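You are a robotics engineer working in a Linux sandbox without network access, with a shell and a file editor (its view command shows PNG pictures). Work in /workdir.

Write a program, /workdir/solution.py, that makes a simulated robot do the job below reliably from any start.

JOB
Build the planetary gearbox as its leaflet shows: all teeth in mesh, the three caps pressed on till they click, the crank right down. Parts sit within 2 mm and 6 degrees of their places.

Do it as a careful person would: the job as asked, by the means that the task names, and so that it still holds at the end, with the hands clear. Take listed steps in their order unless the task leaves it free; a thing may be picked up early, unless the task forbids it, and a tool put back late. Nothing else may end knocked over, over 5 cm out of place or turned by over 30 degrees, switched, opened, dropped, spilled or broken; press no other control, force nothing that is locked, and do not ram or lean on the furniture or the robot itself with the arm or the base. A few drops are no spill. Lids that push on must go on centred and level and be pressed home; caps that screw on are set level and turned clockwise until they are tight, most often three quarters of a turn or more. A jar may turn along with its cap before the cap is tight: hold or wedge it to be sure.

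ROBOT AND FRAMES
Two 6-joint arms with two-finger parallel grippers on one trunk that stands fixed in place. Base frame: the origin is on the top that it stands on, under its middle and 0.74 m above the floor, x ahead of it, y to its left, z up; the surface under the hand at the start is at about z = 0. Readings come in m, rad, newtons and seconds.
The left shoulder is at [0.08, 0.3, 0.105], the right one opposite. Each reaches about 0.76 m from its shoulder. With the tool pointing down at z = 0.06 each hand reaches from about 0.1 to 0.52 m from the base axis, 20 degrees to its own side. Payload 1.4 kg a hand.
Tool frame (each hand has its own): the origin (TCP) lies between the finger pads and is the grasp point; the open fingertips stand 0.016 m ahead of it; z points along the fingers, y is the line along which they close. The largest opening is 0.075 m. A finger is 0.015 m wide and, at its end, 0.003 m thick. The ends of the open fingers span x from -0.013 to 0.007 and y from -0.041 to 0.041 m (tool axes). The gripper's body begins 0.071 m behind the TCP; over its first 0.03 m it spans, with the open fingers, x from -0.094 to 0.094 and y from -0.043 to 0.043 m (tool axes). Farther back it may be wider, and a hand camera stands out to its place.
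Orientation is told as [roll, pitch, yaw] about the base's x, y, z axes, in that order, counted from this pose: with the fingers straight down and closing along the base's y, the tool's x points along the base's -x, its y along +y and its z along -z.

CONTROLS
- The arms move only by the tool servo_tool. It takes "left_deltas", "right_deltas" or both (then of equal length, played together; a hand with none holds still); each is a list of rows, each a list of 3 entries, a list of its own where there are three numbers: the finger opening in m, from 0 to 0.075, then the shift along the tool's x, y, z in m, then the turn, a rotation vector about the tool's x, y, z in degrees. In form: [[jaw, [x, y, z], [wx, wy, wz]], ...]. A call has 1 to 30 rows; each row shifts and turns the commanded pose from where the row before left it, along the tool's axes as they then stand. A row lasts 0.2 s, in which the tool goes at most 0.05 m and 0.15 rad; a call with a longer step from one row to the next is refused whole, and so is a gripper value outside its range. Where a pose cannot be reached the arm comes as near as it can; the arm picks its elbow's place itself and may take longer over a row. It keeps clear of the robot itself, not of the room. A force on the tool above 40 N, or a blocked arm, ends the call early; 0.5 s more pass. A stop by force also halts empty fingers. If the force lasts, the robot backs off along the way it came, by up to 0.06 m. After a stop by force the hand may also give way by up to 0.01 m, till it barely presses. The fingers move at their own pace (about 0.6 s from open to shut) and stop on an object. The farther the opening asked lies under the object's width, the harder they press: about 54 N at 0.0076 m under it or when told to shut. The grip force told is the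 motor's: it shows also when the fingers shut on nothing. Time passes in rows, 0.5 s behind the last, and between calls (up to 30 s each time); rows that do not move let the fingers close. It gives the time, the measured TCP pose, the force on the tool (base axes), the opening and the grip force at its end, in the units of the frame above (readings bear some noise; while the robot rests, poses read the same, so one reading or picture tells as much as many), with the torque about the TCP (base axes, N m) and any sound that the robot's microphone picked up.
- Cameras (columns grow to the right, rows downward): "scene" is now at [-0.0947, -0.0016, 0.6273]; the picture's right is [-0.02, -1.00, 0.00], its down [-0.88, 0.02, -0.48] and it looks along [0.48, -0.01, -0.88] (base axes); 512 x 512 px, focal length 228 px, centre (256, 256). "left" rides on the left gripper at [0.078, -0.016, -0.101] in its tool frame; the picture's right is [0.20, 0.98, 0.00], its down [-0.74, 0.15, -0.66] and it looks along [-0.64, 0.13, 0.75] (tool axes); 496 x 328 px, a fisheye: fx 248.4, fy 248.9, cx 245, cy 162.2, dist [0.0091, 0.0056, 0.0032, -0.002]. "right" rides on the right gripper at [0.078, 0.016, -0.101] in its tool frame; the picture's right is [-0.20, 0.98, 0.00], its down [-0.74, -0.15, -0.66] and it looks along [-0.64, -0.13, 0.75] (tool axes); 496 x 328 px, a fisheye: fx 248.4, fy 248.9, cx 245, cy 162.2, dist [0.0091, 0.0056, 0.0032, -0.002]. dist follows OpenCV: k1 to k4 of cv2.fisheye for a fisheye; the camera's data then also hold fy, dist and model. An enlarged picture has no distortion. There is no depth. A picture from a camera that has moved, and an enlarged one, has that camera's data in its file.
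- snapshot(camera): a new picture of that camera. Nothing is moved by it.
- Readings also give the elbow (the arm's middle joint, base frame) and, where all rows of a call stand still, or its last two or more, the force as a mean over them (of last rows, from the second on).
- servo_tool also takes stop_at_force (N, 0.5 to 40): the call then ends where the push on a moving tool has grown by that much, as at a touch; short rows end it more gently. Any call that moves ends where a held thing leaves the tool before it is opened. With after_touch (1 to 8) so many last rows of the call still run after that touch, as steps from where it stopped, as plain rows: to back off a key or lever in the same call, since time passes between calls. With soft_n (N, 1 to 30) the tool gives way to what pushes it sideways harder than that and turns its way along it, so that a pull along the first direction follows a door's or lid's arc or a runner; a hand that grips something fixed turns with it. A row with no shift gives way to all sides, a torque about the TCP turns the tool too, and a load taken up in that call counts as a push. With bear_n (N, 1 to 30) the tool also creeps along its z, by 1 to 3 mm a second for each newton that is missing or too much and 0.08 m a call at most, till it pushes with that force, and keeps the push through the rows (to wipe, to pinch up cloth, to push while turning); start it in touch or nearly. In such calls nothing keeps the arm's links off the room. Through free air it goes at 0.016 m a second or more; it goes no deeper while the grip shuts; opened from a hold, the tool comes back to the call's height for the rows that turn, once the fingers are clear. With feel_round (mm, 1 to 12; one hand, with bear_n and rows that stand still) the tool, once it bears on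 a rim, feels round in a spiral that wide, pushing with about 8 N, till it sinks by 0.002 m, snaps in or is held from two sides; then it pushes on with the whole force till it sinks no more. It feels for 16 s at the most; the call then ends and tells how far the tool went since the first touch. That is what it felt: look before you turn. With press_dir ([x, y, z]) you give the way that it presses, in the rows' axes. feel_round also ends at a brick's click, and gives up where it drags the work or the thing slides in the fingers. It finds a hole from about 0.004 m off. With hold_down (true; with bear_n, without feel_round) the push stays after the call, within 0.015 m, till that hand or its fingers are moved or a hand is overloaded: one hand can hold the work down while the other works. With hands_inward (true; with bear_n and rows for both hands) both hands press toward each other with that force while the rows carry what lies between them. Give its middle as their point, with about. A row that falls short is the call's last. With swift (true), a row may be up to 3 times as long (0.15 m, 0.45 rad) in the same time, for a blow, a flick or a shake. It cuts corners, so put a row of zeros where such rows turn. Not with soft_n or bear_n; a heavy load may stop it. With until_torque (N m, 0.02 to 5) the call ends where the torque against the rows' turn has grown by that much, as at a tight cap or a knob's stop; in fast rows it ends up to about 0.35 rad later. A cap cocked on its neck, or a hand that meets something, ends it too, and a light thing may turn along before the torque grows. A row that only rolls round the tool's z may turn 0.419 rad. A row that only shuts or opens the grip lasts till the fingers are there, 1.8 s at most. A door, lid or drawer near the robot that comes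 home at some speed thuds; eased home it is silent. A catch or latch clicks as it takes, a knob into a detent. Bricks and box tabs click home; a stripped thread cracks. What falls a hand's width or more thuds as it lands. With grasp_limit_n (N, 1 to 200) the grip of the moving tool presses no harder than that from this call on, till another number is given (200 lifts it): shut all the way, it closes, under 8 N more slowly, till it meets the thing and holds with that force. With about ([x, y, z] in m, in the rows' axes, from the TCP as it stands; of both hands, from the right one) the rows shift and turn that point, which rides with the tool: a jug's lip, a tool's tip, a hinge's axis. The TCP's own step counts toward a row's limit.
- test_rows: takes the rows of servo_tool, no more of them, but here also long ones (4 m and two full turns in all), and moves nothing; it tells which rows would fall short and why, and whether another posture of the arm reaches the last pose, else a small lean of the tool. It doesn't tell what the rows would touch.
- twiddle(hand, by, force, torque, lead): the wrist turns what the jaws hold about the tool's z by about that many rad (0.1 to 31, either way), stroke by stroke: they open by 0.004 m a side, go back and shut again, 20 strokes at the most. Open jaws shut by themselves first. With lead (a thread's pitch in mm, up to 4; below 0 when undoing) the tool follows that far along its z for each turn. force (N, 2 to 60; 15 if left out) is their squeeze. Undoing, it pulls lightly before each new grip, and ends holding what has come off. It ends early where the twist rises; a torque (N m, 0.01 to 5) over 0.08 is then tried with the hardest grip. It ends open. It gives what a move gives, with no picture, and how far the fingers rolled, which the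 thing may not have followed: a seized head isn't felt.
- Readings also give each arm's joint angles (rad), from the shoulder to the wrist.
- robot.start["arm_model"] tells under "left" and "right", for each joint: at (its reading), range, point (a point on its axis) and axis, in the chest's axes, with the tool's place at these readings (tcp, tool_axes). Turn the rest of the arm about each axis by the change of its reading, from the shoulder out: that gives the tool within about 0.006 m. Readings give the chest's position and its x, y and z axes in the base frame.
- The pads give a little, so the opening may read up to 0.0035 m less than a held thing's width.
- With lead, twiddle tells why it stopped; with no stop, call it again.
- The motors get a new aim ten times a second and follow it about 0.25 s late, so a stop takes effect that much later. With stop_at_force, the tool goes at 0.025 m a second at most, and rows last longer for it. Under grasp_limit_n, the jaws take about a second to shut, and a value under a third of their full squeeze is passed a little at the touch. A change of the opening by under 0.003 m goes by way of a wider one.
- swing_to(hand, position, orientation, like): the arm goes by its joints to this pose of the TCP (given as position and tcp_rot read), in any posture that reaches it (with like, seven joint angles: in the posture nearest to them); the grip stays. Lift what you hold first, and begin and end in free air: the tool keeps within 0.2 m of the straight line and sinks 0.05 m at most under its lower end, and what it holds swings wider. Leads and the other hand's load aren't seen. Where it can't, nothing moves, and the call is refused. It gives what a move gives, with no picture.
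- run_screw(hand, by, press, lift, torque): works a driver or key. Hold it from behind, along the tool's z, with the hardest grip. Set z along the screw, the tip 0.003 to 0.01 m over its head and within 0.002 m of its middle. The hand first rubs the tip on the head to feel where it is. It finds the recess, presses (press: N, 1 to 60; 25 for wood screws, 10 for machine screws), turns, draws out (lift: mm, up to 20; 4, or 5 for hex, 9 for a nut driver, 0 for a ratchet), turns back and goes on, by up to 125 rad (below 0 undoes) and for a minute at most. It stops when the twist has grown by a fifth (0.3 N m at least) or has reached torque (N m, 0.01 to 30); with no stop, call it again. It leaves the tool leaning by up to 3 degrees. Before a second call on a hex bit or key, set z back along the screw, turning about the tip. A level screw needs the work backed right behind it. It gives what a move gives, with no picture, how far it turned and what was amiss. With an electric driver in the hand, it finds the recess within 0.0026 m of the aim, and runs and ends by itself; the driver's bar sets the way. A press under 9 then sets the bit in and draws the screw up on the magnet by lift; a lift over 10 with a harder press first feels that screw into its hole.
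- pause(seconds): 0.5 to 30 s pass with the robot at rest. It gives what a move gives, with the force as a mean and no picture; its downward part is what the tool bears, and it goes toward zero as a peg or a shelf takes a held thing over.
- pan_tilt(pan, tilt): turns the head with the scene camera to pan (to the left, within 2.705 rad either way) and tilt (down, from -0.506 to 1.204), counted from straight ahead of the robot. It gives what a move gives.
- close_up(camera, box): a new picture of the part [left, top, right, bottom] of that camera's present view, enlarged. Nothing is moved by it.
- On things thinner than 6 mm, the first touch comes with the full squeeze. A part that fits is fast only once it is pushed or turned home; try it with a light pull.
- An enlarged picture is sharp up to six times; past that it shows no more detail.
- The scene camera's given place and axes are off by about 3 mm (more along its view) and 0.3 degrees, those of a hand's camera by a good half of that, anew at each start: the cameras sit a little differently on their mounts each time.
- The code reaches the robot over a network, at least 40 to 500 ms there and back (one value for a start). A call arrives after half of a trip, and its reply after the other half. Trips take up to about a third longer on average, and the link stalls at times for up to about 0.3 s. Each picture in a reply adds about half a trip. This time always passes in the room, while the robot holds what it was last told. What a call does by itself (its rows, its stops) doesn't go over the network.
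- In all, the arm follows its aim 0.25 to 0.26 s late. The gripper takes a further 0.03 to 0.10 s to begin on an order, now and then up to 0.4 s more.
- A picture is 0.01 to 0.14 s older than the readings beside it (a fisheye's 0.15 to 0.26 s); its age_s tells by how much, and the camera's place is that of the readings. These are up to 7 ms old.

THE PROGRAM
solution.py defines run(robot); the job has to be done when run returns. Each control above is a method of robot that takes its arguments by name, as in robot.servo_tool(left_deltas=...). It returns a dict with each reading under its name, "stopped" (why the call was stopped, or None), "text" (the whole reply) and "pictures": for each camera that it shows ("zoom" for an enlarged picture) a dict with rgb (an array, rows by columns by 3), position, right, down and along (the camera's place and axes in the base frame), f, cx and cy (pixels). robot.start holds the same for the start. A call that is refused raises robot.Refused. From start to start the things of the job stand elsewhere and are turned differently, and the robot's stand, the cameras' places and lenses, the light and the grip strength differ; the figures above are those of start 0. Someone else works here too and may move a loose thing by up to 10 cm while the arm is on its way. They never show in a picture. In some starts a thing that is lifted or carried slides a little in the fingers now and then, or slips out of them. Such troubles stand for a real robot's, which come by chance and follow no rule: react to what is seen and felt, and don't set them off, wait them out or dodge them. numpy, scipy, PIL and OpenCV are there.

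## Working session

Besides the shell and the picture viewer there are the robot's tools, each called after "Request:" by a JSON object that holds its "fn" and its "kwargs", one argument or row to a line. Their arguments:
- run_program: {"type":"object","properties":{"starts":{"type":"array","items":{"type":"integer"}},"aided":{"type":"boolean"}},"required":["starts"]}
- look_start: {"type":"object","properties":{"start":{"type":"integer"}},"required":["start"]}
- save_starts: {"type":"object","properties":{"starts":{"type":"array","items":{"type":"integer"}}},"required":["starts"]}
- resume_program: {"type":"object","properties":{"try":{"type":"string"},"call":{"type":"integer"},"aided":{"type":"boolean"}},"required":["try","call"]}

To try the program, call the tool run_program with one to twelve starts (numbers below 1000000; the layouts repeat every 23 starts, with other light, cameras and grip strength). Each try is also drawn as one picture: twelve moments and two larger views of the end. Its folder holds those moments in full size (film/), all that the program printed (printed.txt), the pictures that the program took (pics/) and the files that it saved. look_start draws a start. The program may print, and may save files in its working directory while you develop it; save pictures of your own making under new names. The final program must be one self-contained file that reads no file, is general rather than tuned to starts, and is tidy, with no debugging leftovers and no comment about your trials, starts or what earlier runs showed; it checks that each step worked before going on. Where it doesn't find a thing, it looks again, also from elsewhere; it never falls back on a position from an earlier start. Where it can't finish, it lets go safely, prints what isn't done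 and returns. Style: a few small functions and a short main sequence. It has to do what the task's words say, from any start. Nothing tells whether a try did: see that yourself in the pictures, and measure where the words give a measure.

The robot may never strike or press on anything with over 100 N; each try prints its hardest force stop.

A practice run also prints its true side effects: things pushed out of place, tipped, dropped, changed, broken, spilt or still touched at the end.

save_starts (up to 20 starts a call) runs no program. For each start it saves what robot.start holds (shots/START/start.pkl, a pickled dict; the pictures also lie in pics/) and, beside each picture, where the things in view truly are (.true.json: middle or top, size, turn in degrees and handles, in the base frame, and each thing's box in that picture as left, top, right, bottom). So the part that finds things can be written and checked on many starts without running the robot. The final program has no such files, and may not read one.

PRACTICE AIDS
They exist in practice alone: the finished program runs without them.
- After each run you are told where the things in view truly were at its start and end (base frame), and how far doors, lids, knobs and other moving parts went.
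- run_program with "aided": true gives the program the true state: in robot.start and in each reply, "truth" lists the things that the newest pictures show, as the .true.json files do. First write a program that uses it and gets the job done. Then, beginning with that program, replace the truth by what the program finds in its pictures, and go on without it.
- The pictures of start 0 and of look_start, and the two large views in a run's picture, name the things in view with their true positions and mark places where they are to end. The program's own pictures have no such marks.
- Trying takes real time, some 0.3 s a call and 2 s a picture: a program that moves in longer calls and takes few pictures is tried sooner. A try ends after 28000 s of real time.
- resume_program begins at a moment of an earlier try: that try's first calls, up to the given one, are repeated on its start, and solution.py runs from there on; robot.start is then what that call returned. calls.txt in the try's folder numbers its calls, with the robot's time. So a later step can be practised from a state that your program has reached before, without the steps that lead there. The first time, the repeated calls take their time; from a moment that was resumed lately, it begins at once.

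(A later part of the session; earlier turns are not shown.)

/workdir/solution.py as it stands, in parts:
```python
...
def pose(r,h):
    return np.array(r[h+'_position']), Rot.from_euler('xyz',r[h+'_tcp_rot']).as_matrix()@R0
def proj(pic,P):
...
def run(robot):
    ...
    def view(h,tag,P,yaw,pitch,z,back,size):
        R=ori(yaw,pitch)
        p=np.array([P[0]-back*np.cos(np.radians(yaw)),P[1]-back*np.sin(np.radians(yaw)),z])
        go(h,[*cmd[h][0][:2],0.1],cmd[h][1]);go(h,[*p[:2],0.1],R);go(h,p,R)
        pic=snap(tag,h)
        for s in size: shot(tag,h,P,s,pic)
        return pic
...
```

View /workdir/tmp/a.png

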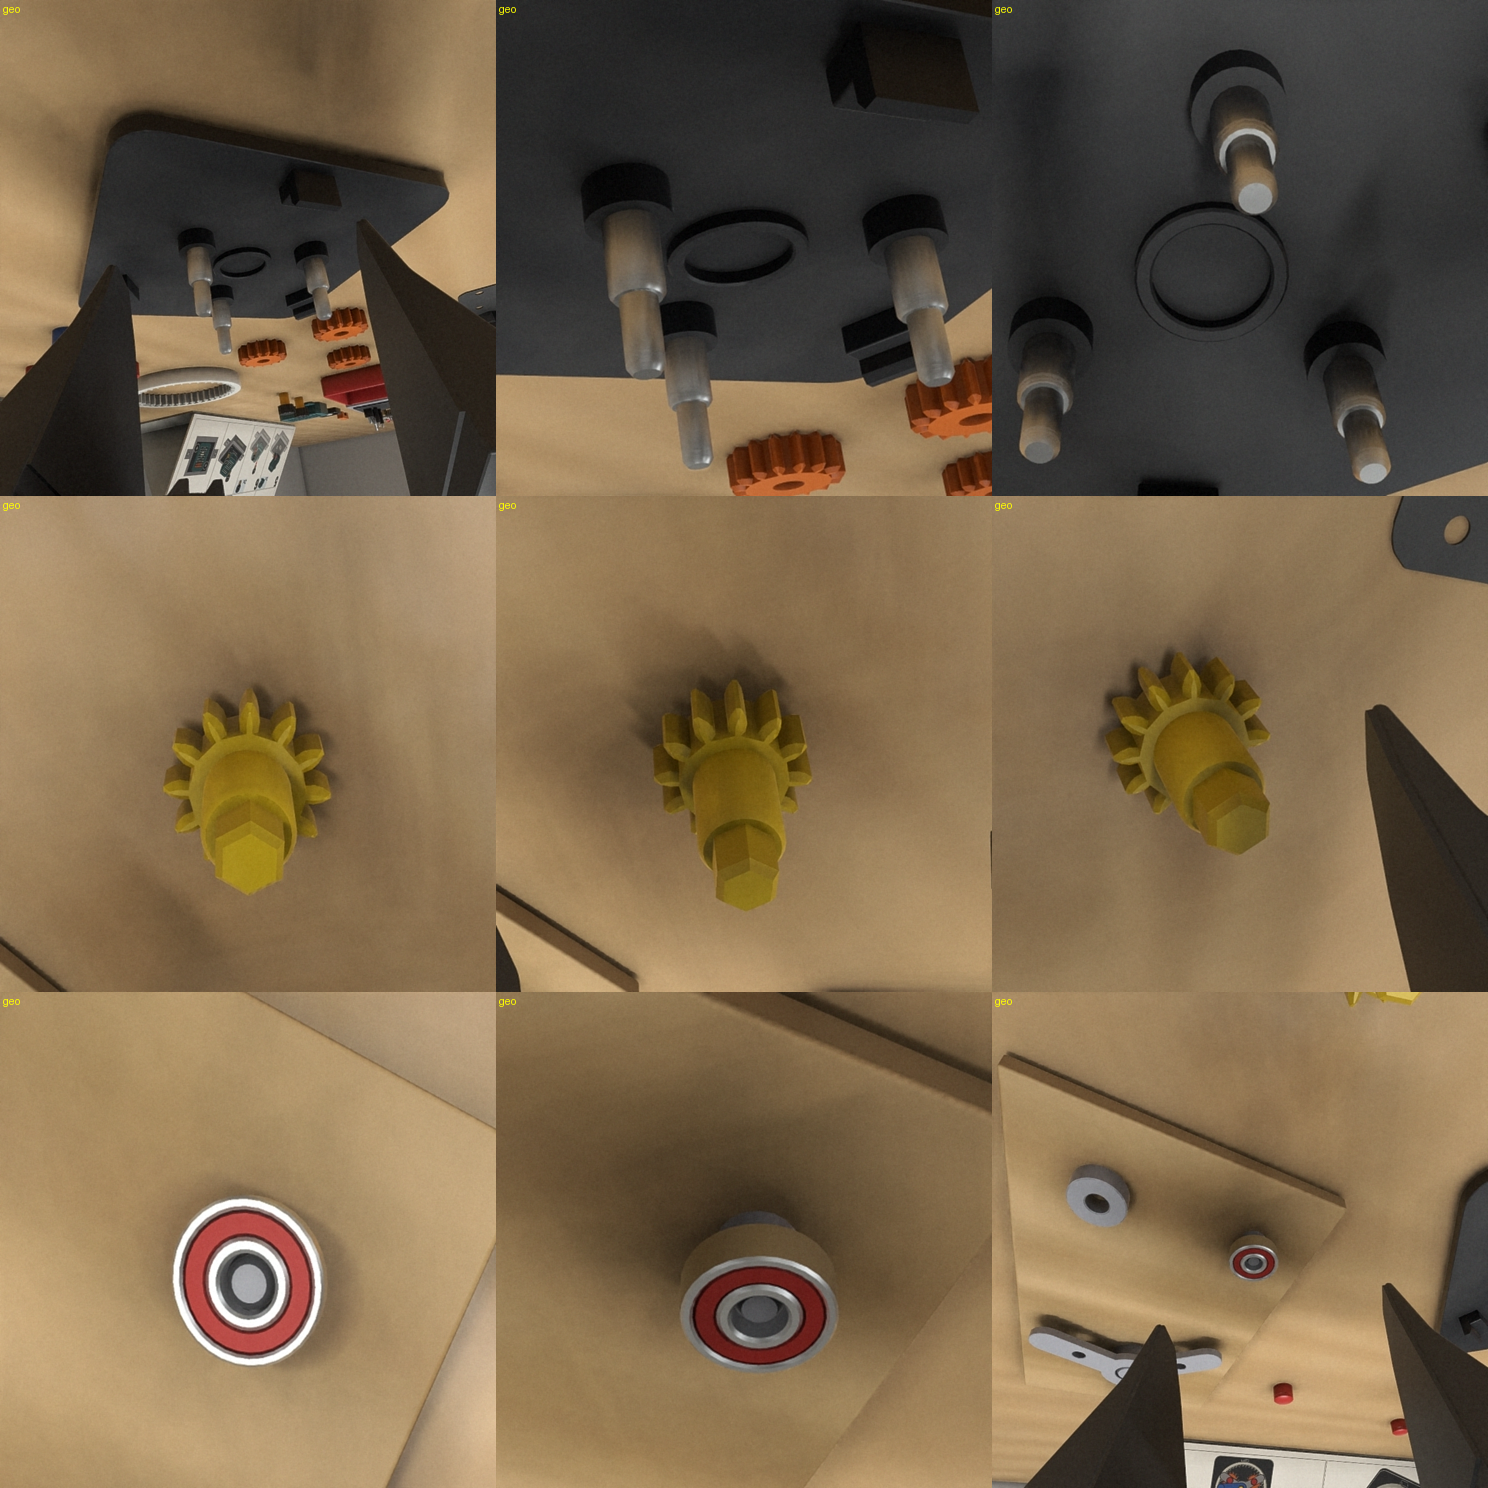

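View /workdir/tmp/b.png

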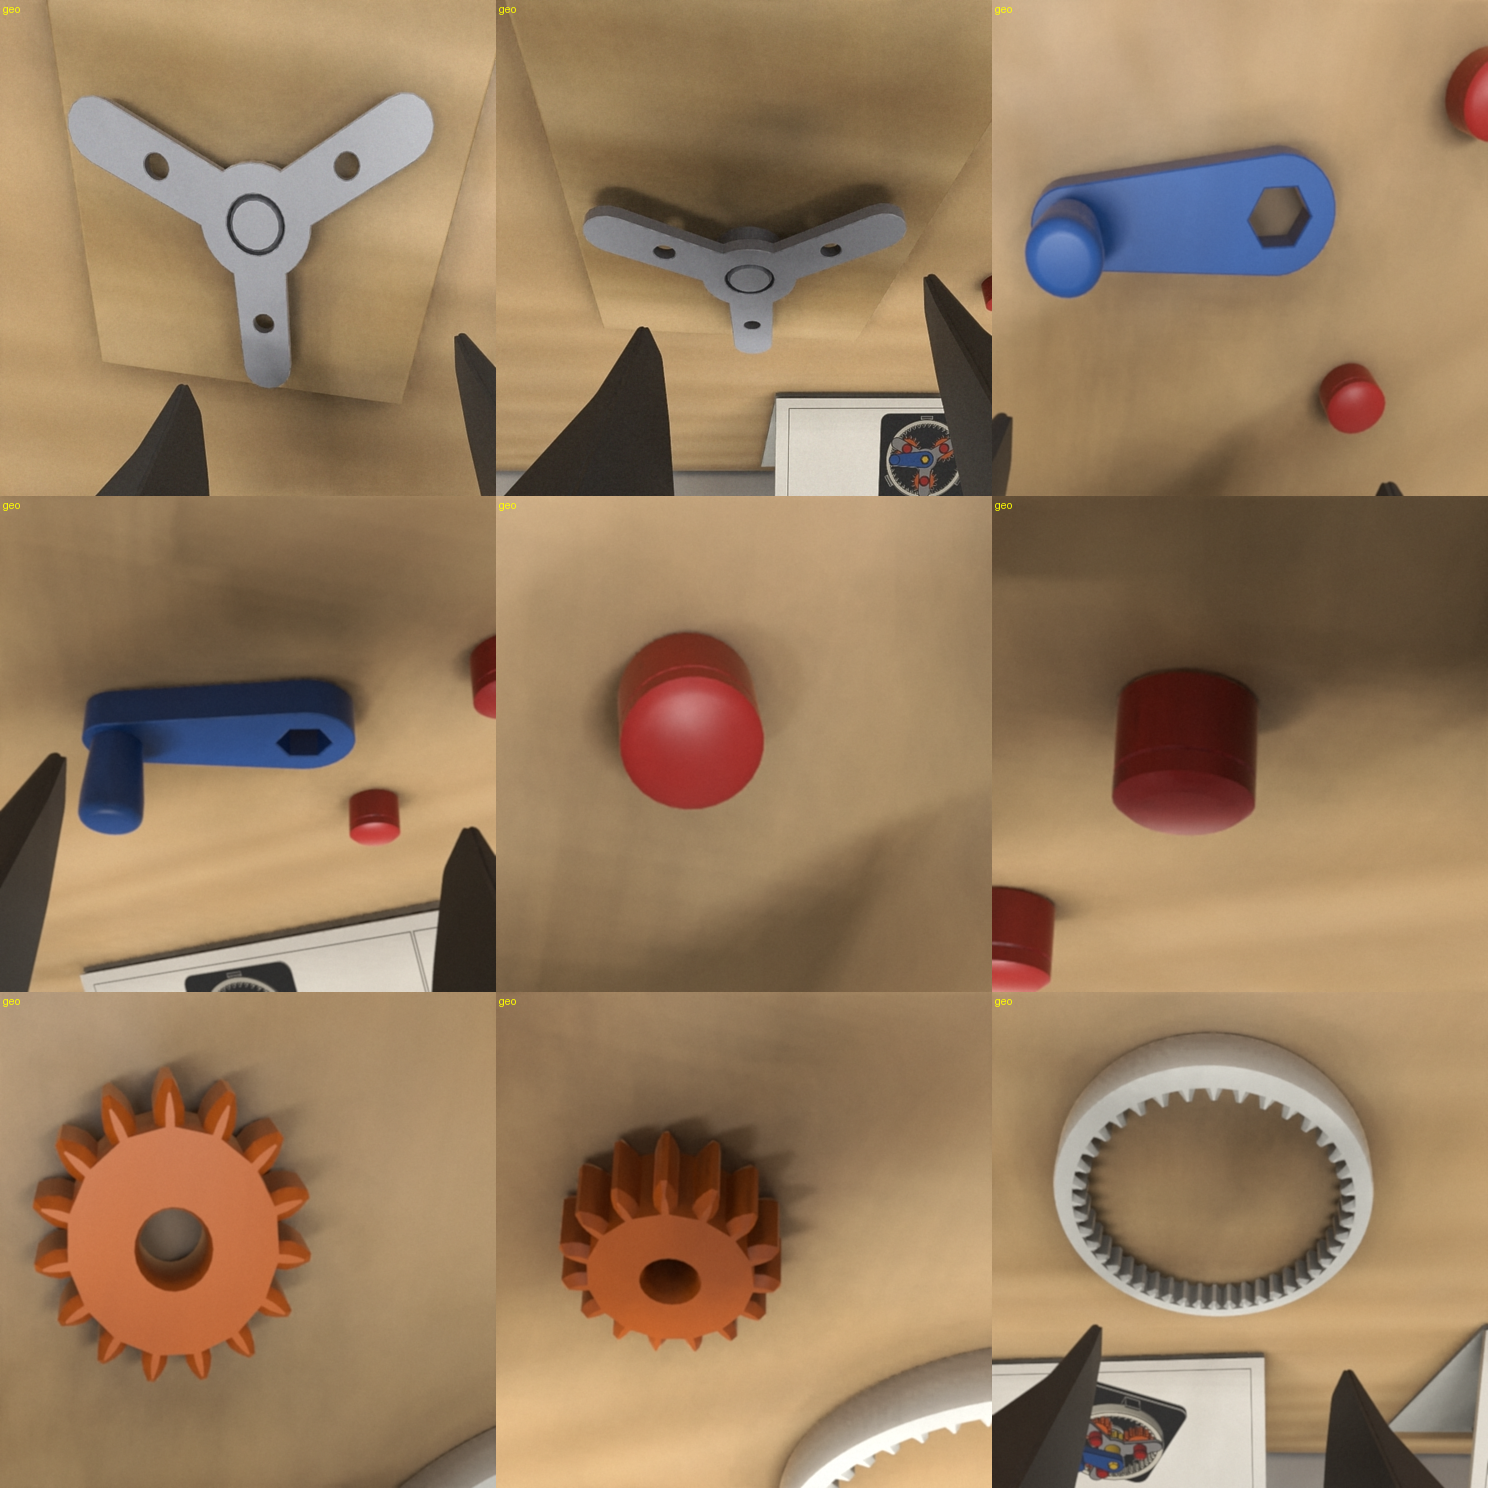

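View /workdir/tmp/c.png

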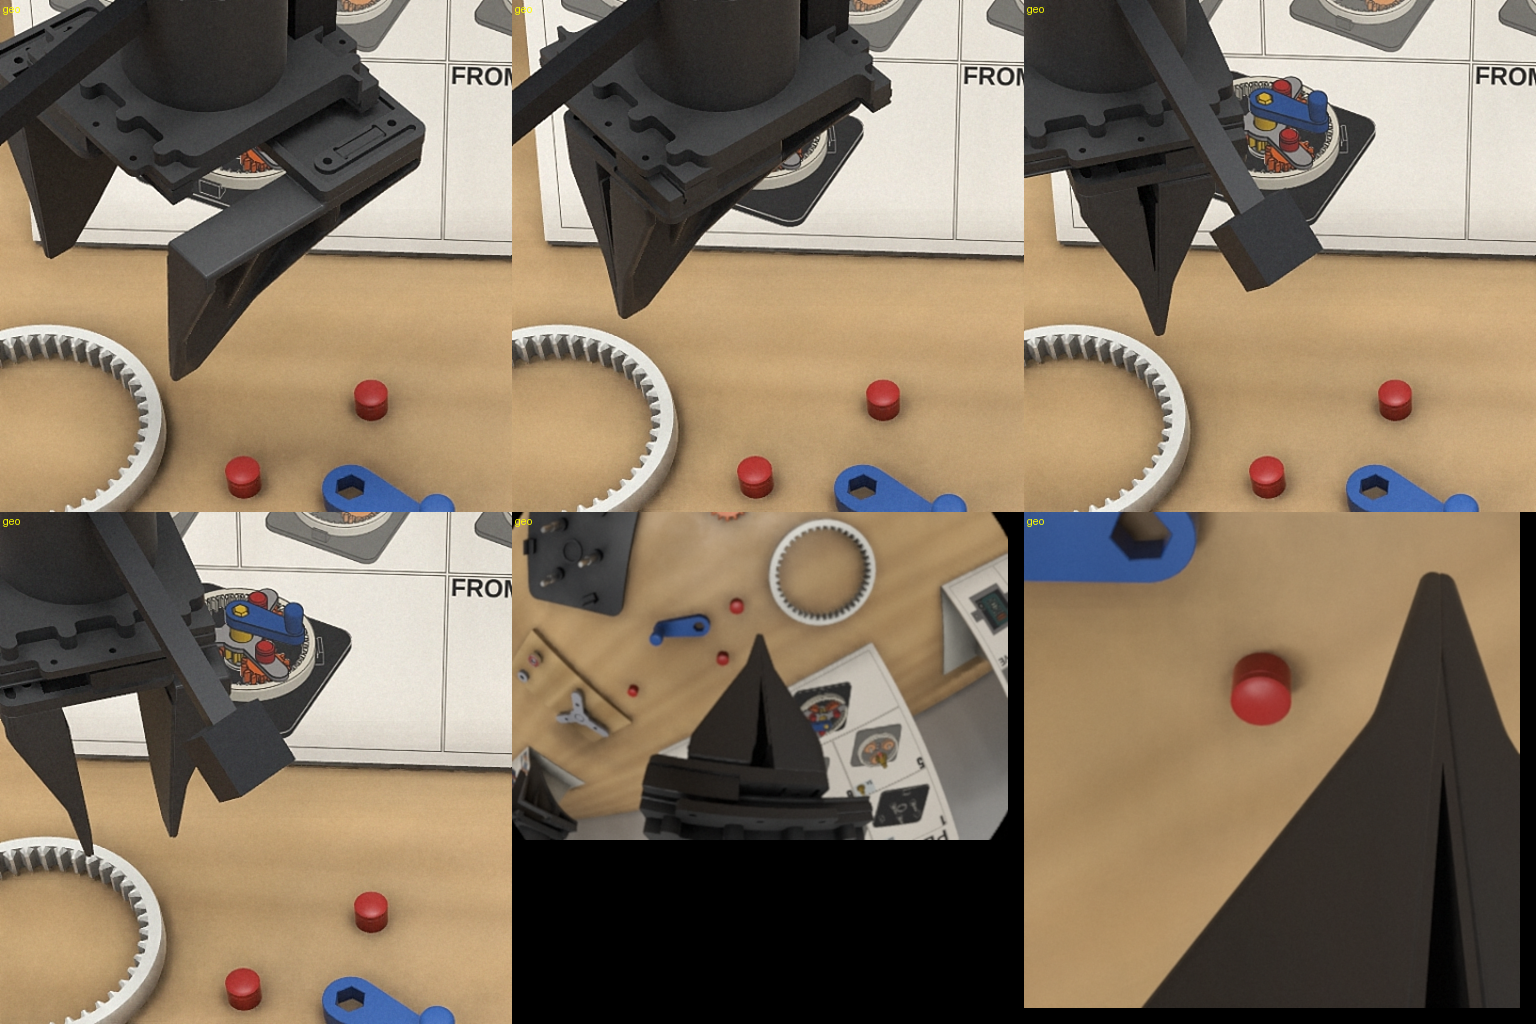

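```bash
cd /workdir; mkdir -p dev; cat > dev/vis.py <<'EOF'
import numpy as np, cv2
from scipy.spatial.transform import Rotation as Rot
MM=1e-3
def frame(p=(0,0,0),R=None):
    T=np.eye(4);T[:3,3]=p
    if R is not None:T[:3,:3]=R
    return T
def turn(v): return frame(R=Rot.from_rotvec(v).as_matrix())
def rz(a): return turn([0,0,a])
inv=np.linalg.inv
def apply(T,P): return np.asarray(P)@T[:3,:3].T+T[:3,3]
def twist(T): return np.r_[T[:3,3],Rot.from_matrix(T[:3,:3]).as_rotvec()]
def untwist(v): return frame(v[:3],Rot.from_rotvec(v[3:]).as_matrix())
def unit(v): return v/(np.linalg.norm(v,axis=-1,keepdims=True)+1e-18)
class View:
    def __init__(s,pic):
        s.rgb=pic['rgb'];s.img=s.rgb.astype(np.float32)
        s.f=pic['f'];s.c=np.array([pic['cx'],pic['cy']])-0.5
        s.pose=frame(pic['position'],Rot.from_matrix(np.c_[pic['right'],pic['down'],pic['along']]).as_matrix())
    def px(s,P): return s.c+s.f*P[...,:2]/P[...,2:]
    def ray(s,uv): return np.r_[(np.array(uv)-s.c)/s.f,1]
def circle(r,n=48,at=(0,0),a0=0):
    a=a0+np.arange(n)*2*np.pi/n
    return np.c_[r*np.cos(a),r*np.sin(a)]+at
def loft(sections,T=None):
    V=np.array([np.c_[xy,np.full(len(xy),z)] for xy,z in sections])*MM
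    return V if T is None else apply(T,V)
def lathe(profile,n=48,at=(0,0),a0=0): return loft([(circle(r,n,at,a0),z) for r,z in profile])
def solid(sections,T=None):
    (a,za),(b,zb)=sections[0],sections[-1]
    return loft([(a*0+a.mean(0),za),*sections,(b*0+b.mean(0),zb)],T)
class Mesh:
    def __init__(s,lofts):
        V,Q,E,F=[],[],[],[];nv=nq=0
        for L in lofts:
            m,n=L.shape[:2]
            v=nv+np.arange(m*n).reshape(m,n);w=np.roll(v,-1,1)
            q=nq+np.arange((m-1)*n).reshape(m-1,n)
            V.append(L.reshape(-1,3));Q.append(np.stack([v[:-1],w[:-1],w[1:],v[1:]],-1).reshape(-1,4))
            E.append(np.stack([v[1:-1],w[1:-1],q[:-1],q[1:]],-1).reshape(-1,4))
            E.append(np.stack([v[:-1],v[1:],q,np.roll(q,1,1)],-1).reshape(-1,4))
            nv+=m*n;nq+=(m-1)*n
        s.V,s.Q,s.E=np.vstack(V),np.vstack(Q),np.vstack(E)
        C=s.V[s.Q];s.mid=C.mean(1)
        s.N=unit(np.cross(C[:,2]-C[:,0],C[:,3]-C[:,1]))
        s.sharp=(s.N[s.E[:,2]]*s.N[s.E[:,3]]).sum(1)<0.6
    def facing(s,T): return ((inv(T)[:3,3]-s.mid)*s.N).sum(1)>0
    def hides(s,T,P,slack=0.4*MM):
        k=s.facing(T);C=apply(T,s.V)[s.Q[k]];N=s.N[k]@T[:3,:3].T
        near=(P-slack*unit(P)).astype(np.float32)
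        hid=near@N.T.astype(np.float32)<(C.mean(1)*N).sum(1).astype(np.float32)-0.03*MM
        for i in range(4):
            hid&=near@unit(np.cross(C[:,i],C[:,i-1])).T.astype(np.float32)>=0
        return hid.any(1)
    def samples(s,T,view,others=(),count=900):
        k=s.facing(T);a,b=k[s.E[:,2]],k[s.E[:,3]]
        pick=(a!=b)|(a&s.sharp)
        E=s.E[pick];rim=(a!=b)[pick];ends=np.where(a[pick,None],E[:,:2],E[:,1::-1])
        X=apply(T,s.V)[ends];ok=X[:,:,2].min(1)>0.02
        ends,rim,X=ends[ok],rim[ok],X[ok]
        U=view.px(X);d=U[:,1]-U[:,0];length=np.linalg.norm(d,axis=1);run=np.cumsum(length)
        at=np.arange(0.5,run[-1],max(2.0,run[-1]/count));i=np.searchsorted(run,at);t=(1-(run[i]-at)/length[i])[:,None]
        P=s.V[ends[i,0]]*(1-t)+s.V[ends[i,1]]*t
        Pc=apply(T,P);uv=view.px(Pc)
        keep=((uv>4)&(uv<len(view.rgb)-5)).all(1)
        for m,M in [(s,T),*others]:
            keep[keep]=~m.hides(M,Pc[keep])
        n=unit(d[i])[:,::-1]*[1,-1]
        s.last=(ends[i][keep],t[keep])
        return P[keep],n[keep],rim[i][keep]
def candidates(view,uv,n,reach,keep=3):
    k=np.arange(-reach-2,reach+2.1,0.5);t=n[:,::-1]*[1,-1]
    prof=0
    for o in(-1,0,1):
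        g=(uv[:,None]+k[None,:,None]*n[:,None]+o*t[:,None]).astype(np.float32)
        prof=prof+cv2.remap(view.img,g[...,0],g[...,1],cv2.INTER_CUBIC,borderMode=cv2.BORDER_REPLICATE)/3
    G=np.linalg.norm(prof[:,4:]+prof[:,3:-1]-prof[:,1:-3]-prof[:,:-4],axis=2)/3;k=k[3:-3]
    l,m,r=G[:,:-2],G[:,1:-1],G[:,2:]
    peak=np.where((m>=l)&(m>r)&(m>3)&(m>0.25*m.max(1,keepdims=True)),m,0)
    off=k+0.25*(l-r)/np.minimum(l-2*m+r,-1e-6)
    j=np.argsort(-peak,1)[:,:keep]
    st=np.take_along_axis(peak,j,1)
    return np.where(st>0,np.take_along_axis(off,j,1),1e3),st
def jac(view,T,P,n):
    X=apply(T,P)
    g=view.f/X[:,2:]*np.c_[n,-(n*X[:,:2]).sum(1)/X[:,2]]@T[:3,:3]
    return np.c_[g,np.cross(P,g)]
def refine(mesh,T,view,others=(),reaches=(12,6,3,2),sd=(0.02,0.2),full=False):
    T0=T;W=np.diag(1/np.repeat(sd,3)**2)
    for reach in reaches:
        P,n,rim=mesh.samples(T,view,others,1500)
        uv=view.px(apply(T,P));off,st=candidates(view,uv,n,reach)
        for scale in reach*np.array([1.2,1,.8,.6,.5,.4]):
            r=off-((view.px(apply(T,P))-uv)*n).sum(1)[:,None]
            w=np.minimum(st/15,1)*np.maximum(1-(r/(1.5*scale))**2,0)**2
            j=w.argmax(1)[:,None];r=np.take_along_axis(r,j,1)[:,0];w=np.take_along_axis(w,j,1)[:,0]
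            J=jac(view,T,P,n);ww=w/(3*scale**2)
            T=T@untwist(np.linalg.solve(J.T*ww@J+W,J.T@(ww*r)+W@twist(inv(T)@T0)))
    if full:return T,P,n,r,w,rim
    return T,np.mean(np.abs(r)<1)
def overlay(view,items,scale=2,others=()):
    im=cv2.resize(view.rgb,None,fx=scale,fy=scale,interpolation=cv2.INTER_CUBIC)
    for k,(m,T) in enumerate(items):
        P,n,rim=m.samples(T,view,[x for j,x in enumerate(items) if j!=k]+list(others),1500)
        for u,r in zip((view.px(apply(T,P))+0.5)*scale-0.5,rim):
            cv2.circle(im,tuple(int(x) for x in np.round(u*16)),10,(0,255,0) if r else (0,255,255),-1,cv2.LINE_AA,4)
    return im
def save(name,ims,cols=2):
    ims=list(ims)
    h=max(i.shape[0] for i in ims);w=max(i.shape[1] for i in ims)
    M=np.zeros((h*((len(ims)+cols-1)//cols),w*cols,3),np.uint8)
    for k,i in enumerate(ims):M[k//cols*h:k//cols*h+i.shape[0],k%cols*w:k%cols*w+i.shape[1]]=i
    cv2.imwrite(name,M[...,::-1])
def bundle(build,par,free,views,Ts,iters=6,reaches=(10,6,4,3,2,2,2,2,2,2),others=None):
    par=dict(par)
    for it in range(iters):
        m=build(**par)
        dV=[(build(**{**par,k:par[k]+0.01}).V-m.V)/0.01 for k in free]
        rows=[];rs=[];ws=[];nf=len(free)
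        for i,v in enumerate(views):
            Ts[i],P,n,r,w,rim=refine(m,Ts[i],v,others[i] if others else (),reaches=(reaches[it],),full=True)
            e,t=m.last;J=jac(v,Ts[i],P,n)
            A=np.zeros((len(P),nf+6*len(views)));A[:,nf+6*i:nf+6*i+6]=J*[MM,MM,MM,.01,.01,.01]
            for j,d in enumerate(dV):A[:,j]=((d[e[:,0]]*(1-t)+d[e[:,1]]*t)*J[:,:3]).sum(1)
            rows.append(A);rs.append(r);ws.append(w)
        A=np.vstack(rows);r=np.concatenate(rs);w=np.concatenate(ws)
        H=A.T*w@A+np.eye(A.shape[1])*0.5
        x=np.linalg.solve(H,A.T@(w*r))
        for j,k in enumerate(free):par[k]+=x[j]
        for i in range(len(views)):Ts[i]=Ts[i]@untwist(x[nf+6*i:nf+6*i+6]*[MM,MM,MM,.01,.01,.01])
    sd=np.sqrt(np.diag(inv(H)))*0.5
    print('rms %.2f inl %.2f'%(np.sqrt((w*r*r).sum()/w.sum()),np.mean(abs(r)<1)),' '.join(f'{k}={par[k]:.2f}({sd[j]:.2f})' for j,k in enumerate(free)))
    return par,Ts
EOF
cat > dev/geo_base.py <<'EOF'
import sys;sys.path.insert(0,'dev')
from vis import *
import pickle
L=pickle.load(open('runs/004_start5/log.pkl','rb'))
def rect(x0,x1,y): return np.array([[x0,-y],[x1,-y],[x1,y],[x0,y]],float)
def base(h=72,cr=12,t=6,si=11.5,so=14,sz=9,pr=33.75,fr=8,fz=14,r1=5,z1=29,r1b=4.5,z1b=30,r2=3.5,z2=43,r2b=2.5,z2b=45,l0=54,l1=62.5,l1b=63.5,l2=66,lw=9,lz=14,lz1=19,lz2=21,only=False):
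    a=np.linspace(0,np.pi/2,9)
    q=np.c_[h-cr+cr*np.cos(a),h-cr+cr*np.sin(a)]
    out=np.vstack([q@rz(k*np.pi/2)[:2,:2].T for k in range(4)])
    ls=[solid([(out,0),(out,t)])]
    if only:return Mesh(ls)
    ls.append(lathe([(so+1,t),(so,t),(so,sz),(si,sz),(si,t),(si-1,t)]))
    for k in range(3):
        R=rz(np.pi/2+k*2*np.pi/3)
        ls.append(lathe([(fr+1,t),(fr,t),(fr,fz),(r1,fz),(r1,z1),(r1b,z1b),(r2,z1b),(r2,z2),(r2b,z2b),(0,z2b)],32,pr*R[:2,0]))
        R=R@rz(np.pi)
        ls.append(solid([(rect(l0,l1,lw),t),(rect(l0,l1,lw),lz)],R))
        ls.append(solid([(rect(l1,l2,lw),t),(rect(l1,l2,lw),lz1),(rect(l1b,l2,lw),lz2)],R))
    return Mesh(ls)
import inspect
def defaults(f): return {k:v.default for k,v in inspect.signature(f).parameters.items()}
if __name__=='__main__':
    W=frame([0.189,0.026,0])@rz(np.radians(-51))
    views=[];Ts=[]
    for i in(1,4,7,10):
        v=View(L[i][3]);T=inv(v.pose)@W
        T,s=refine(base(only=True),T,v,reaches=(40,30,20,10,5))
        T,s=refine(base(),T,v,reaches=(5,3))
        E=W@inv(T)@inv(v.pose);p=np.array(L[i][4]['right_position'])
        print(s,(apply(E,p)-p)*1e3,np.degrees(twist(E)[3:]))
        views+=[v,View(L[i+1][3])];Ts+=[T,T]
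    par=defaults(base)
    free=[k for k in par if k not in('h','only')]
    par,Ts=bundle(base,par,free,views,Ts,8)
    par,Ts=bundle(base,par,free,views,Ts,8)
    for i in range(0,8,2):print(np.round(twist(inv(Ts[i])@Ts[i+1])*1e3,2))
    m=base(**par)
    for v in views: v.rgb=(255*(v.rgb/255)**0.6).astype(np.uint8)
    save('tmp/a.png',[overlay(views[i],[(m,Ts[i])],1.5) for i in(2,5,6,7)])
EOF
time python3 dev/geo_base.py
```

```text
0.8109412711182623 [ 2.22591508 -5.36042643 -6.48403076] [-1.17715687  2.98349475 -0.85279562]
0.7884283246977547 [ 1.65313105 -5.83849501 -6.24484036] [-0.31027768  2.90419211 -0.52006057]
0.7061191626409018 [ 0.65673091 -6.70293823 -8.1447452 ] [-1.36771656  2.72889338 -1.02504094]
0.636899747262005 [-0.87267974 -6.79468019 -7.21514983] [-1.28122715  2.44272962  1.03117363]
rms 0.28 inl 0.88 cr=14.17(0.05) t=6.43(0.03) si=11.48(0.01) so=14.17(0.01) sz=9.23(0.04) pr=33.81(0.01) fr=8.02(0.01) fz=13.98(0.04) r1=5.01(0.01) z1=27.79(0.07) r1b=4.34(0.01) z1b=28.89(0.04) r2=3.42(0.01) z2=41.46(0.06) r2b=2.43(0.01) z2b=42.91(0.04) l0=55.82(0.02) l1=62.34(0.02) l1b=63.95(0.02) l2=67.05(0.02) lw=8.96(0.01) lz=13.83(0.04) lz1=17.65(0.14) lz2=20.02(0.04)
rms 0.28 inl 0.89 cr=14.16(0.05) t=6.44(0.03) si=11.47(0.01) so=14.36(0.01) sz=9.22(0.04) pr=33.80(0.01) fr=8.01(0.01) fz=14.00(0.04) r1=5.01(0.01) z1=27.91(0.07) r1b=4.33(0.01) z1b=28.91(0.04) r2=3.41(0.01) z2=41.49(0.06) r2b=2.43(0.01) z2b=42.91(0.04) l0=55.89(0.01) l1=62.38(0.02) l1b=63.94(0.02) l2=67.05(0.02) lw=8.97(0.01) lz=13.74(0.04) lz1=17.67(0.13) lz2=20.04(0.04)
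[ 0.14 -0.37  0.72 -3.28 -1.16  0.73]
[ 0.06  0.01 -0.03  0.55 -1.49  0.3 ]
[-0.16  0.12 -0.3   1.79  0.19 -0.04]
[-0.15  0.32 -0.12 -2.24  0.78  0.26]
real	0m3.888s
user	0m6.244s
sys	0m0.303s
```

View /workdir/tmp/a.png

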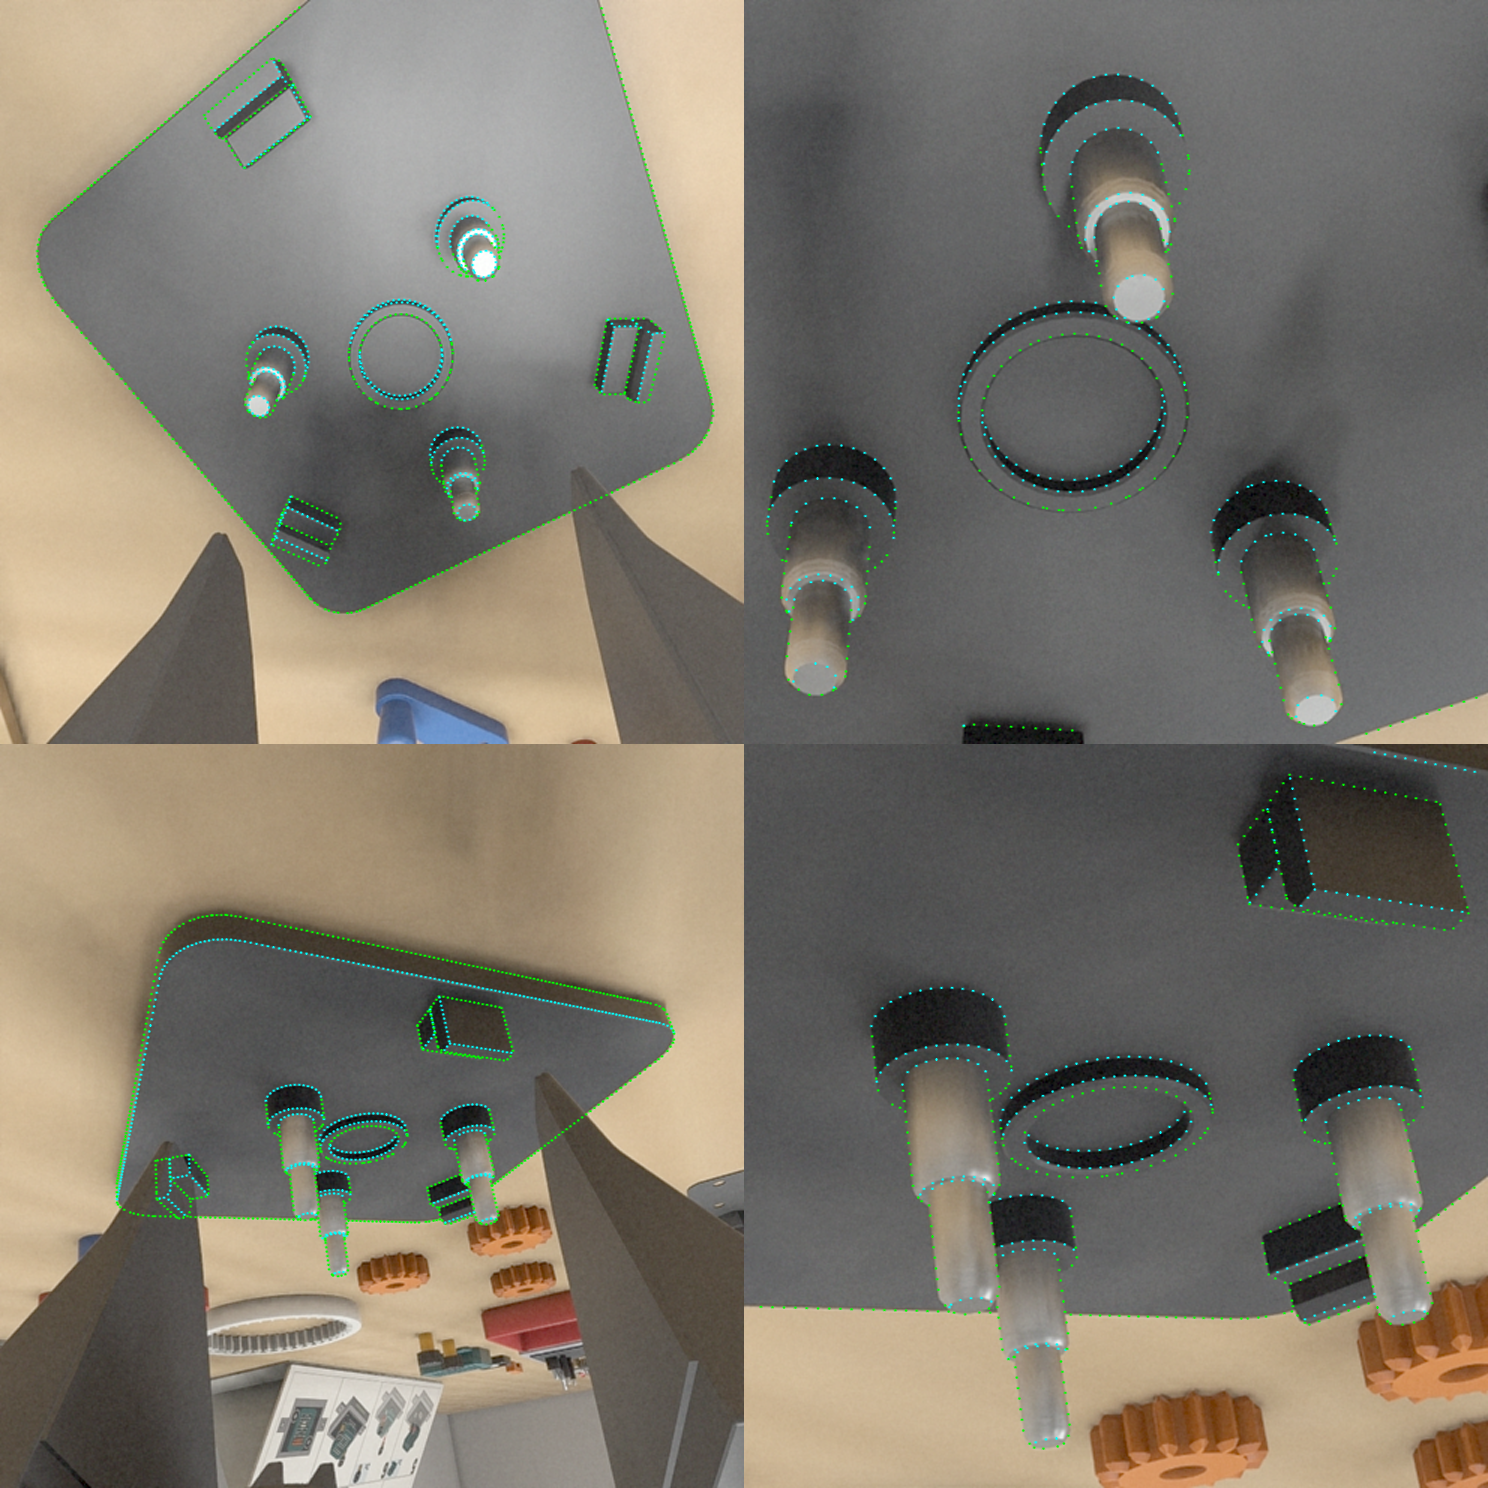

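```bash
cd /workdir; cat > dev/geo_parts.py <<'EOF'
import sys;sys.path.insert(0,'dev')
from vis import *
from geo_base import defaults,L
def tooth(*rw):
    h=np.reshape(rw,(-1,2)).astype(float)
    return np.vstack([h*[1,-1],h[::-1]])
def teeth(n,full,thin,z0,z1,c,a0=0):
    return [solid([(thin,z0),(full,z0+c),(full,z1-c),(thin,z1)],rz(a0+k*2*np.pi/n)) for k in range(n)]
def planet(H=14,ro=15.6,ri=5.4,w0=1.6,r1=18.3,w1=1.7,r2=21.25,w2=0.4,t0=0.6,t1=0.5,r2t=19.8,t2=0.15,c=2.5):
    return Mesh([lathe([(ri+1,0),(ro,0),(ro,H),(ri,H),(ri,0),(ri+1,0)],45)]+teeth(15,tooth(15.3,w0,r1,w1,r2,w2),tooth(15.3,t0,17.6,t1,r2t,t2),0,H,c))
def ring(H=14,ro=62,ri=55.6,r0=50.2,w0=0.8,w1=2.8,r0t=52,t0=0.3,t1=0.9,c=2.5):
    return Mesh([lathe([(ri+1,0),(ro,0),(ro,H),(ri,H),(ri,0),(ri+1,0)],126)]+teeth(42,tooth(r0,w0,55.8,w1),tooth(r0t,t0,55.8,t1),0,H,c))
def sun(z0=6,z1=20,ro=11.9,w0=1.5,r1=14.6,w1=1.7,r2=17.2,w2=0.4,t0=0.6,t1=0.5,r2t=16,t2=0.15,c=2.5,rs=8,zs=42,rsb=7.5,zsb=43,rh=6.9,zh=51.5,rhb=5.8,H=54,st=3.7):
    return Mesh([lathe([(0,0),(st-1,0),(st,1),(st,z0),(ro,z0),(ro,z1),(rs,z1),(rs,zs),(rsb,zsb),(0,zsb)],36),
      lathe([(rh+.2,zsb),(rh,zsb),(rh,zh),(rhb,H),(0,H)],6,a0=np.pi/6*HEX)]+teeth(12,tooth(11.5,w0,r1,w1,r2,w2),tooth(11.5,t0,14,t1,r2t,t2),z0,z1,c))
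def cap(r=8,zs=11.5,H=13,zm=12.6,rb=7.8,zb=0.3):
    return Mesh([lathe([(0,0),(rb,0),(r,zb),(r,zs),(6,(zm*.6+zs*.4)),(4,zm),(0,H)],64)])
def bearing(ro=11,H=7,r1=9.3,r2=6,r3=4,rc=10.6,d=0.3):
    return Mesh([lathe([(5,0),(ro,0),(ro,H-.4),(rc,H),(r1,H),(r1,H-d),(r2,H-d),(r2,H),(r3,H),(r3,0),(5,0)],64)])
def carrier(H=5,rh=17,w=8,Lc=54,ri=9,hr=3.9,pr=33.75):
    a=np.linspace(-np.pi/2,np.pi/2,13);a0=np.arcsin(w/rh);b=np.linspace(a0,2*np.pi/3-a0,11)
    one=np.vstack([np.c_[Lc+w*np.cos(a),w*np.sin(a)],np.c_[rh*np.cos(b),rh*np.sin(b)]])
    Rs=[rz(np.pi/2+k*2*np.pi/3) for k in range(3)]
    out=np.vstack([one@R[:2,:2].T for R in Rs])
    return Mesh([solid([(out,0),(out,H)]),lathe([(ri+1,H),(ri,H),(ri,0)])]+[lathe([(hr+1,H),(hr,H),(hr,0)],24,pr*R[:2,0]) for R in Rs])
def crank(H=8,r0=13,r1=9,Lc=48,rh=7.5,rk=7,zk=31,rkb=5.5,top=33,Lk=48):
    s=np.arcsin((r0-r1)/Lc);a=np.linspace(-np.pi/2+s,np.pi/2-s,17);b=np.linspace(np.pi/2-s,3*np.pi/2+s,25)
    out=np.vstack([np.c_[Lc+r1*np.cos(a),r1*np.sin(a)],np.c_[r0*np.cos(b),r0*np.sin(b)]])
    return Mesh([solid([(out,0),(out,H)]),lathe([(rh+1,H),(rh,H),(rh,0)],6),lathe([(rk,H),(rk,zk),(rk-.5,(zk+top)/2+.4),(rkb,top),(0,top)],32,(Lk,0))])
def mask(v,kind):
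    l=np.log(v.img+4);a=l[...,0]-l[...,1];b=l[...,1]-l[...,2]
    return {'planet':(a>0.45)&(b>0.3),'sun':(b>1.0)&(a<0.35),'cap':(a>0.55)&(b<0.3),'bearing':(a>0.6)&(b<0.3),'crank':(a<-0.2)&(b<-0.2),'ring':(abs(a)<0.08)&(b<0.15)&(l[...,1]>4.6),'carrier':(abs(a)<0.08)&(b<0.1)&(l[...,1]>4.4)}[kind]
def init(v,kind,m,P,yaw,zc,yaws):
    n,lab,st,cen=cv2.connectedComponentsWithStats(mask(v,kind).astype(np.uint8))
    k=1+np.argmax(st[1:,4]/(1+(np.linalg.norm(cen[1:]-248,axis=1)/150)**4))
    uv=st[k,:2]+st[k,2:4]/2
    best=[]
    for dy in yaws:
        T=inv(v.pose)@frame(P)@rz(np.radians(yaw+dy))
        for _ in range(4):
            V=m.V if kind!='bearing' else loft([(circle(9),7)])[0]
            U=v.px(apply(T,V));c=(U.min(0)+U.max(0))/2
            z=T[2,3]*(np.ptp(U,axis=0).sum()/st[k,2:4].sum())
            T[:3,3]=v.ray(v.px(T[:3,3])+uv-c)*z
        T,s=refine(m,T,v,reaches=(10,7,5,3,2),sd=(0.01,0.05));best.append((s,dy,T))
    print(kind,[(round(s,2),d) for s,d,_ in best])
    return max(best,key=lambda x:x[0])[2]
HEX=0
if __name__=='__main__':
  ims=[]
  for kind,f,ids,P,yaw,yaws,fix in(
   ('planet',planet,(39,41),(0.255,0.192,0),-80,(0,8,16),('r2',)),
   ('ring',ring,(43,46),(0.373,0.242,0),-75,(0,2,4,6),('ro',)),
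   ('sun',sun,(13,15,17),(0.133,-0.161,0),-15,(0,15,30,45),('H','rs','st')),
   ('cap',cap,(35,37),(0.358,0.139,0),0,(0,),('r',)),
   ('bearing',bearing,(19,22),(0.241,-0.147,0.018),0,(0,),('ro','H')),
   ('carrier',carrier,(25,28),(0.373,-0.181,0.019),-83,(0,30,60,90),('pr',)),
   ('crank',crank,(31,33),(0.345,0.069,0),-119,(0,),('r0',))):
    views=[View(L[i][3]) for i in ids];m=f()
    Ts=[init(v,kind,m,P,yaw,0,yaws) for v in views]
    if kind in('ring','carrier'):
        views+=[View(L[i+1][3]) for i in ids];Ts=Ts+Ts
    par=defaults(f);free=[k for k in par if k not in fix]
    for _ in range(2):par,Ts=bundle(f,par,free,views,Ts,9,reaches=(6,5,4,3,3,3,2,2,2))
    ims+=[overlay(views[i],[(f(**par),Ts[i])],1.5) for i in range(2)]
  pickle_=0
  save('tmp/a.png',[ims[i] for i in(0,1,3,5)]);save('tmp/b.png',[ims[i] for i in(7,9,10,13)])
EOF
time python3 dev/geo_parts.py
```

```text
planet [(np.float64(0.53), 0), (np.float64(0.47), 8), (np.float64(0.35), 16)]
planet [(np.float64(0.58), 0), (np.float64(0.59), 8), (np.float64(0.55), 16)]
rms 0.26 inl 0.83 H=14.27(0.03) ro=15.85(0.01) ri=5.89(0.01) w0=2.04(0.02) r1=18.42(0.04) w1=2.06(0.01) w2=0.59(0.01) t0=0.66(0.02) t1=0.65(0.01) r2t=19.94(0.02) t2=0.22(0.01) c=1.87(0.03)
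rms 0.26 inl 0.84 H=14.27(0.03) ro=15.85(0.01) ri=5.89(0.01) w0=2.04(0.02) r1=18.40(0.04) w1=2.06(0.01) w2=0.59(0.01) t0=0.67(0.02) t1=0.64(0.01) r2t=19.94(0.02) t2=0.22(0.01) c=1.87(0.03)
ring [(np.float64(0.69), 0), (np.float64(0.64), 2), (np.float64(0.63), 4), (np.float64(0.72), 6)]
ring [(np.float64(0.69), 0), (np.float64(0.36), 2), (np.float64(0.71), 4), (np.float64(0.72), 6)]
rms 0.26 inl 0.83 H=14.05(0.03) ri=55.83(0.01) r0=51.15(0.01) w0=0.94(0.01) w1=3.39(0.01) r0t=52.31(0.02) t0=0.33(0.02) t1=1.31(0.04) c=1.88(0.03)
rms 0.26 inl 0.82 H=14.05(0.03) ri=55.84(0.01) r0=51.15(0.01) w0=0.93(0.01) w1=3.39(0.01) r0t=52.32(0.02) t0=0.34(0.02) t1=1.29(0.04) c=1.88(0.03)
sun [(np.float64(0.68), 0), (np.float64(0.51), 15), (np.float64(0.61), 30), (np.float64(0.51), 45)]
sun [(np.float64(0.7), 0), (np.float64(0.47), 15), (np.float64(0.66), 30), (np.float64(0.42), 45)]
sun [(np.float64(0.4), 0), (np.float64(0.38), 15), (np.float64(0.39), 30), (np.float64(0.39), 45)]
rms 0.28 inl 0.71 z0=8.35(0.11) z1=21.86(0.07) ro=11.49(0.01) w0=1.77(0.02) r1=14.03(0.05) w1=1.92(0.02) r2=16.67(0.02) w2=0.53(0.01) t0=0.60(0.02) t1=0.50(0.01) r2t=15.45(0.03) t2=0.18(0.02) c=1.75(0.03) zs=36.68(0.60) rsb=7.73(0.01) zsb=42.48(0.04) rh=6.72(0.01) zh=52.01(0.06) rhb=5.27(0.01)
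rms 0.27 inl 0.71 z0=8.33(0.11) z1=21.85(0.07) ro=11.49(0.01) w0=1.77(0.02) r1=14.02(0.05) w1=1.92(0.02) r2=16.66(0.02) w2=0.53(0.01) t0=0.60(0.02) t1=0.50(0.01) r2t=15.41(0.03) t2=0.17(0.02) c=1.76(0.03) zs=35.12(0.64) rsb=7.72(0.01) zsb=42.47(0.04) rh=6.71(0.01) zh=52.02(0.06) rhb=5.25(0.01)
cap [(np.float64(0.42), 0)]
cap [(np.float64(0.58), 0)]
rms 0.33 inl 0.66 zs=11.87(0.04) H=13.00(0.71) zm=12.60(0.71) rb=7.95(0.05) zb=0.15(0.13)
rms 0.34 inl 0.67 zs=12.18(0.36) H=13.00(0.71) zm=12.60(0.71) rb=7.84(0.63) zb=-0.20(0.36)
bearing [(np.float64(0.87), 0)]
bearing [(np.float64(0.72), 0)]
rms 0.27 inl 0.87 r1=9.67(0.00) r2=6.26(0.00) r3=4.14(0.01) rc=10.42(0.71) d=-0.01(0.01)
rms 0.31 inl 0.92 r1=9.63(0.00) r2=6.23(0.00) r3=4.16(0.01) rc=10.42(0.71) d=-0.01(0.01)
carrier [(np.float64(0.51), 0), (np.float64(0.31), 30), (np.float64(0.3), 60), (np.float64(0.27), 90)]
carrier [(np.float64(0.6), 0), (np.float64(0.35), 30), (np.float64(0.34), 60), (np.float64(0.38), 90)]
rms 0.29 inl 0.83 H=4.30(0.01) rh=17.51(0.01) w=8.66(0.00) Lc=50.54(0.04) ri=9.21(0.01) hr=3.87(0.01)
rms 0.25 inl 0.93 H=4.35(0.01) rh=17.89(0.01) w=8.95(0.00) Lc=51.71(0.03) ri=9.38(0.01) hr=3.81(0.01)
crank [(np.float64(0.89), 0)]
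crank [(np.float64(0.56), 0)]
rms 0.23 inl 0.83 H=9.44(0.02) r1=9.09(0.02) Lc=48.23(0.05) rh=7.41(0.02) rk=7.31(0.02) zk=31.41(0.11) rkb=5.48(0.71) top=32.51(0.11) Lk=48.32(0.05)
rms 0.24 inl 0.86 H=9.39(0.02) r1=9.06(0.02) Lc=48.10(0.05) rh=7.47(0.02) rk=7.78(0.02) zk=30.66(0.08) rkb=5.48(0.71) top=32.57(0.09) Lk=48.01(0.05)
real	0m7.517s
user	0m13.869s
sys	0m0.139s
```

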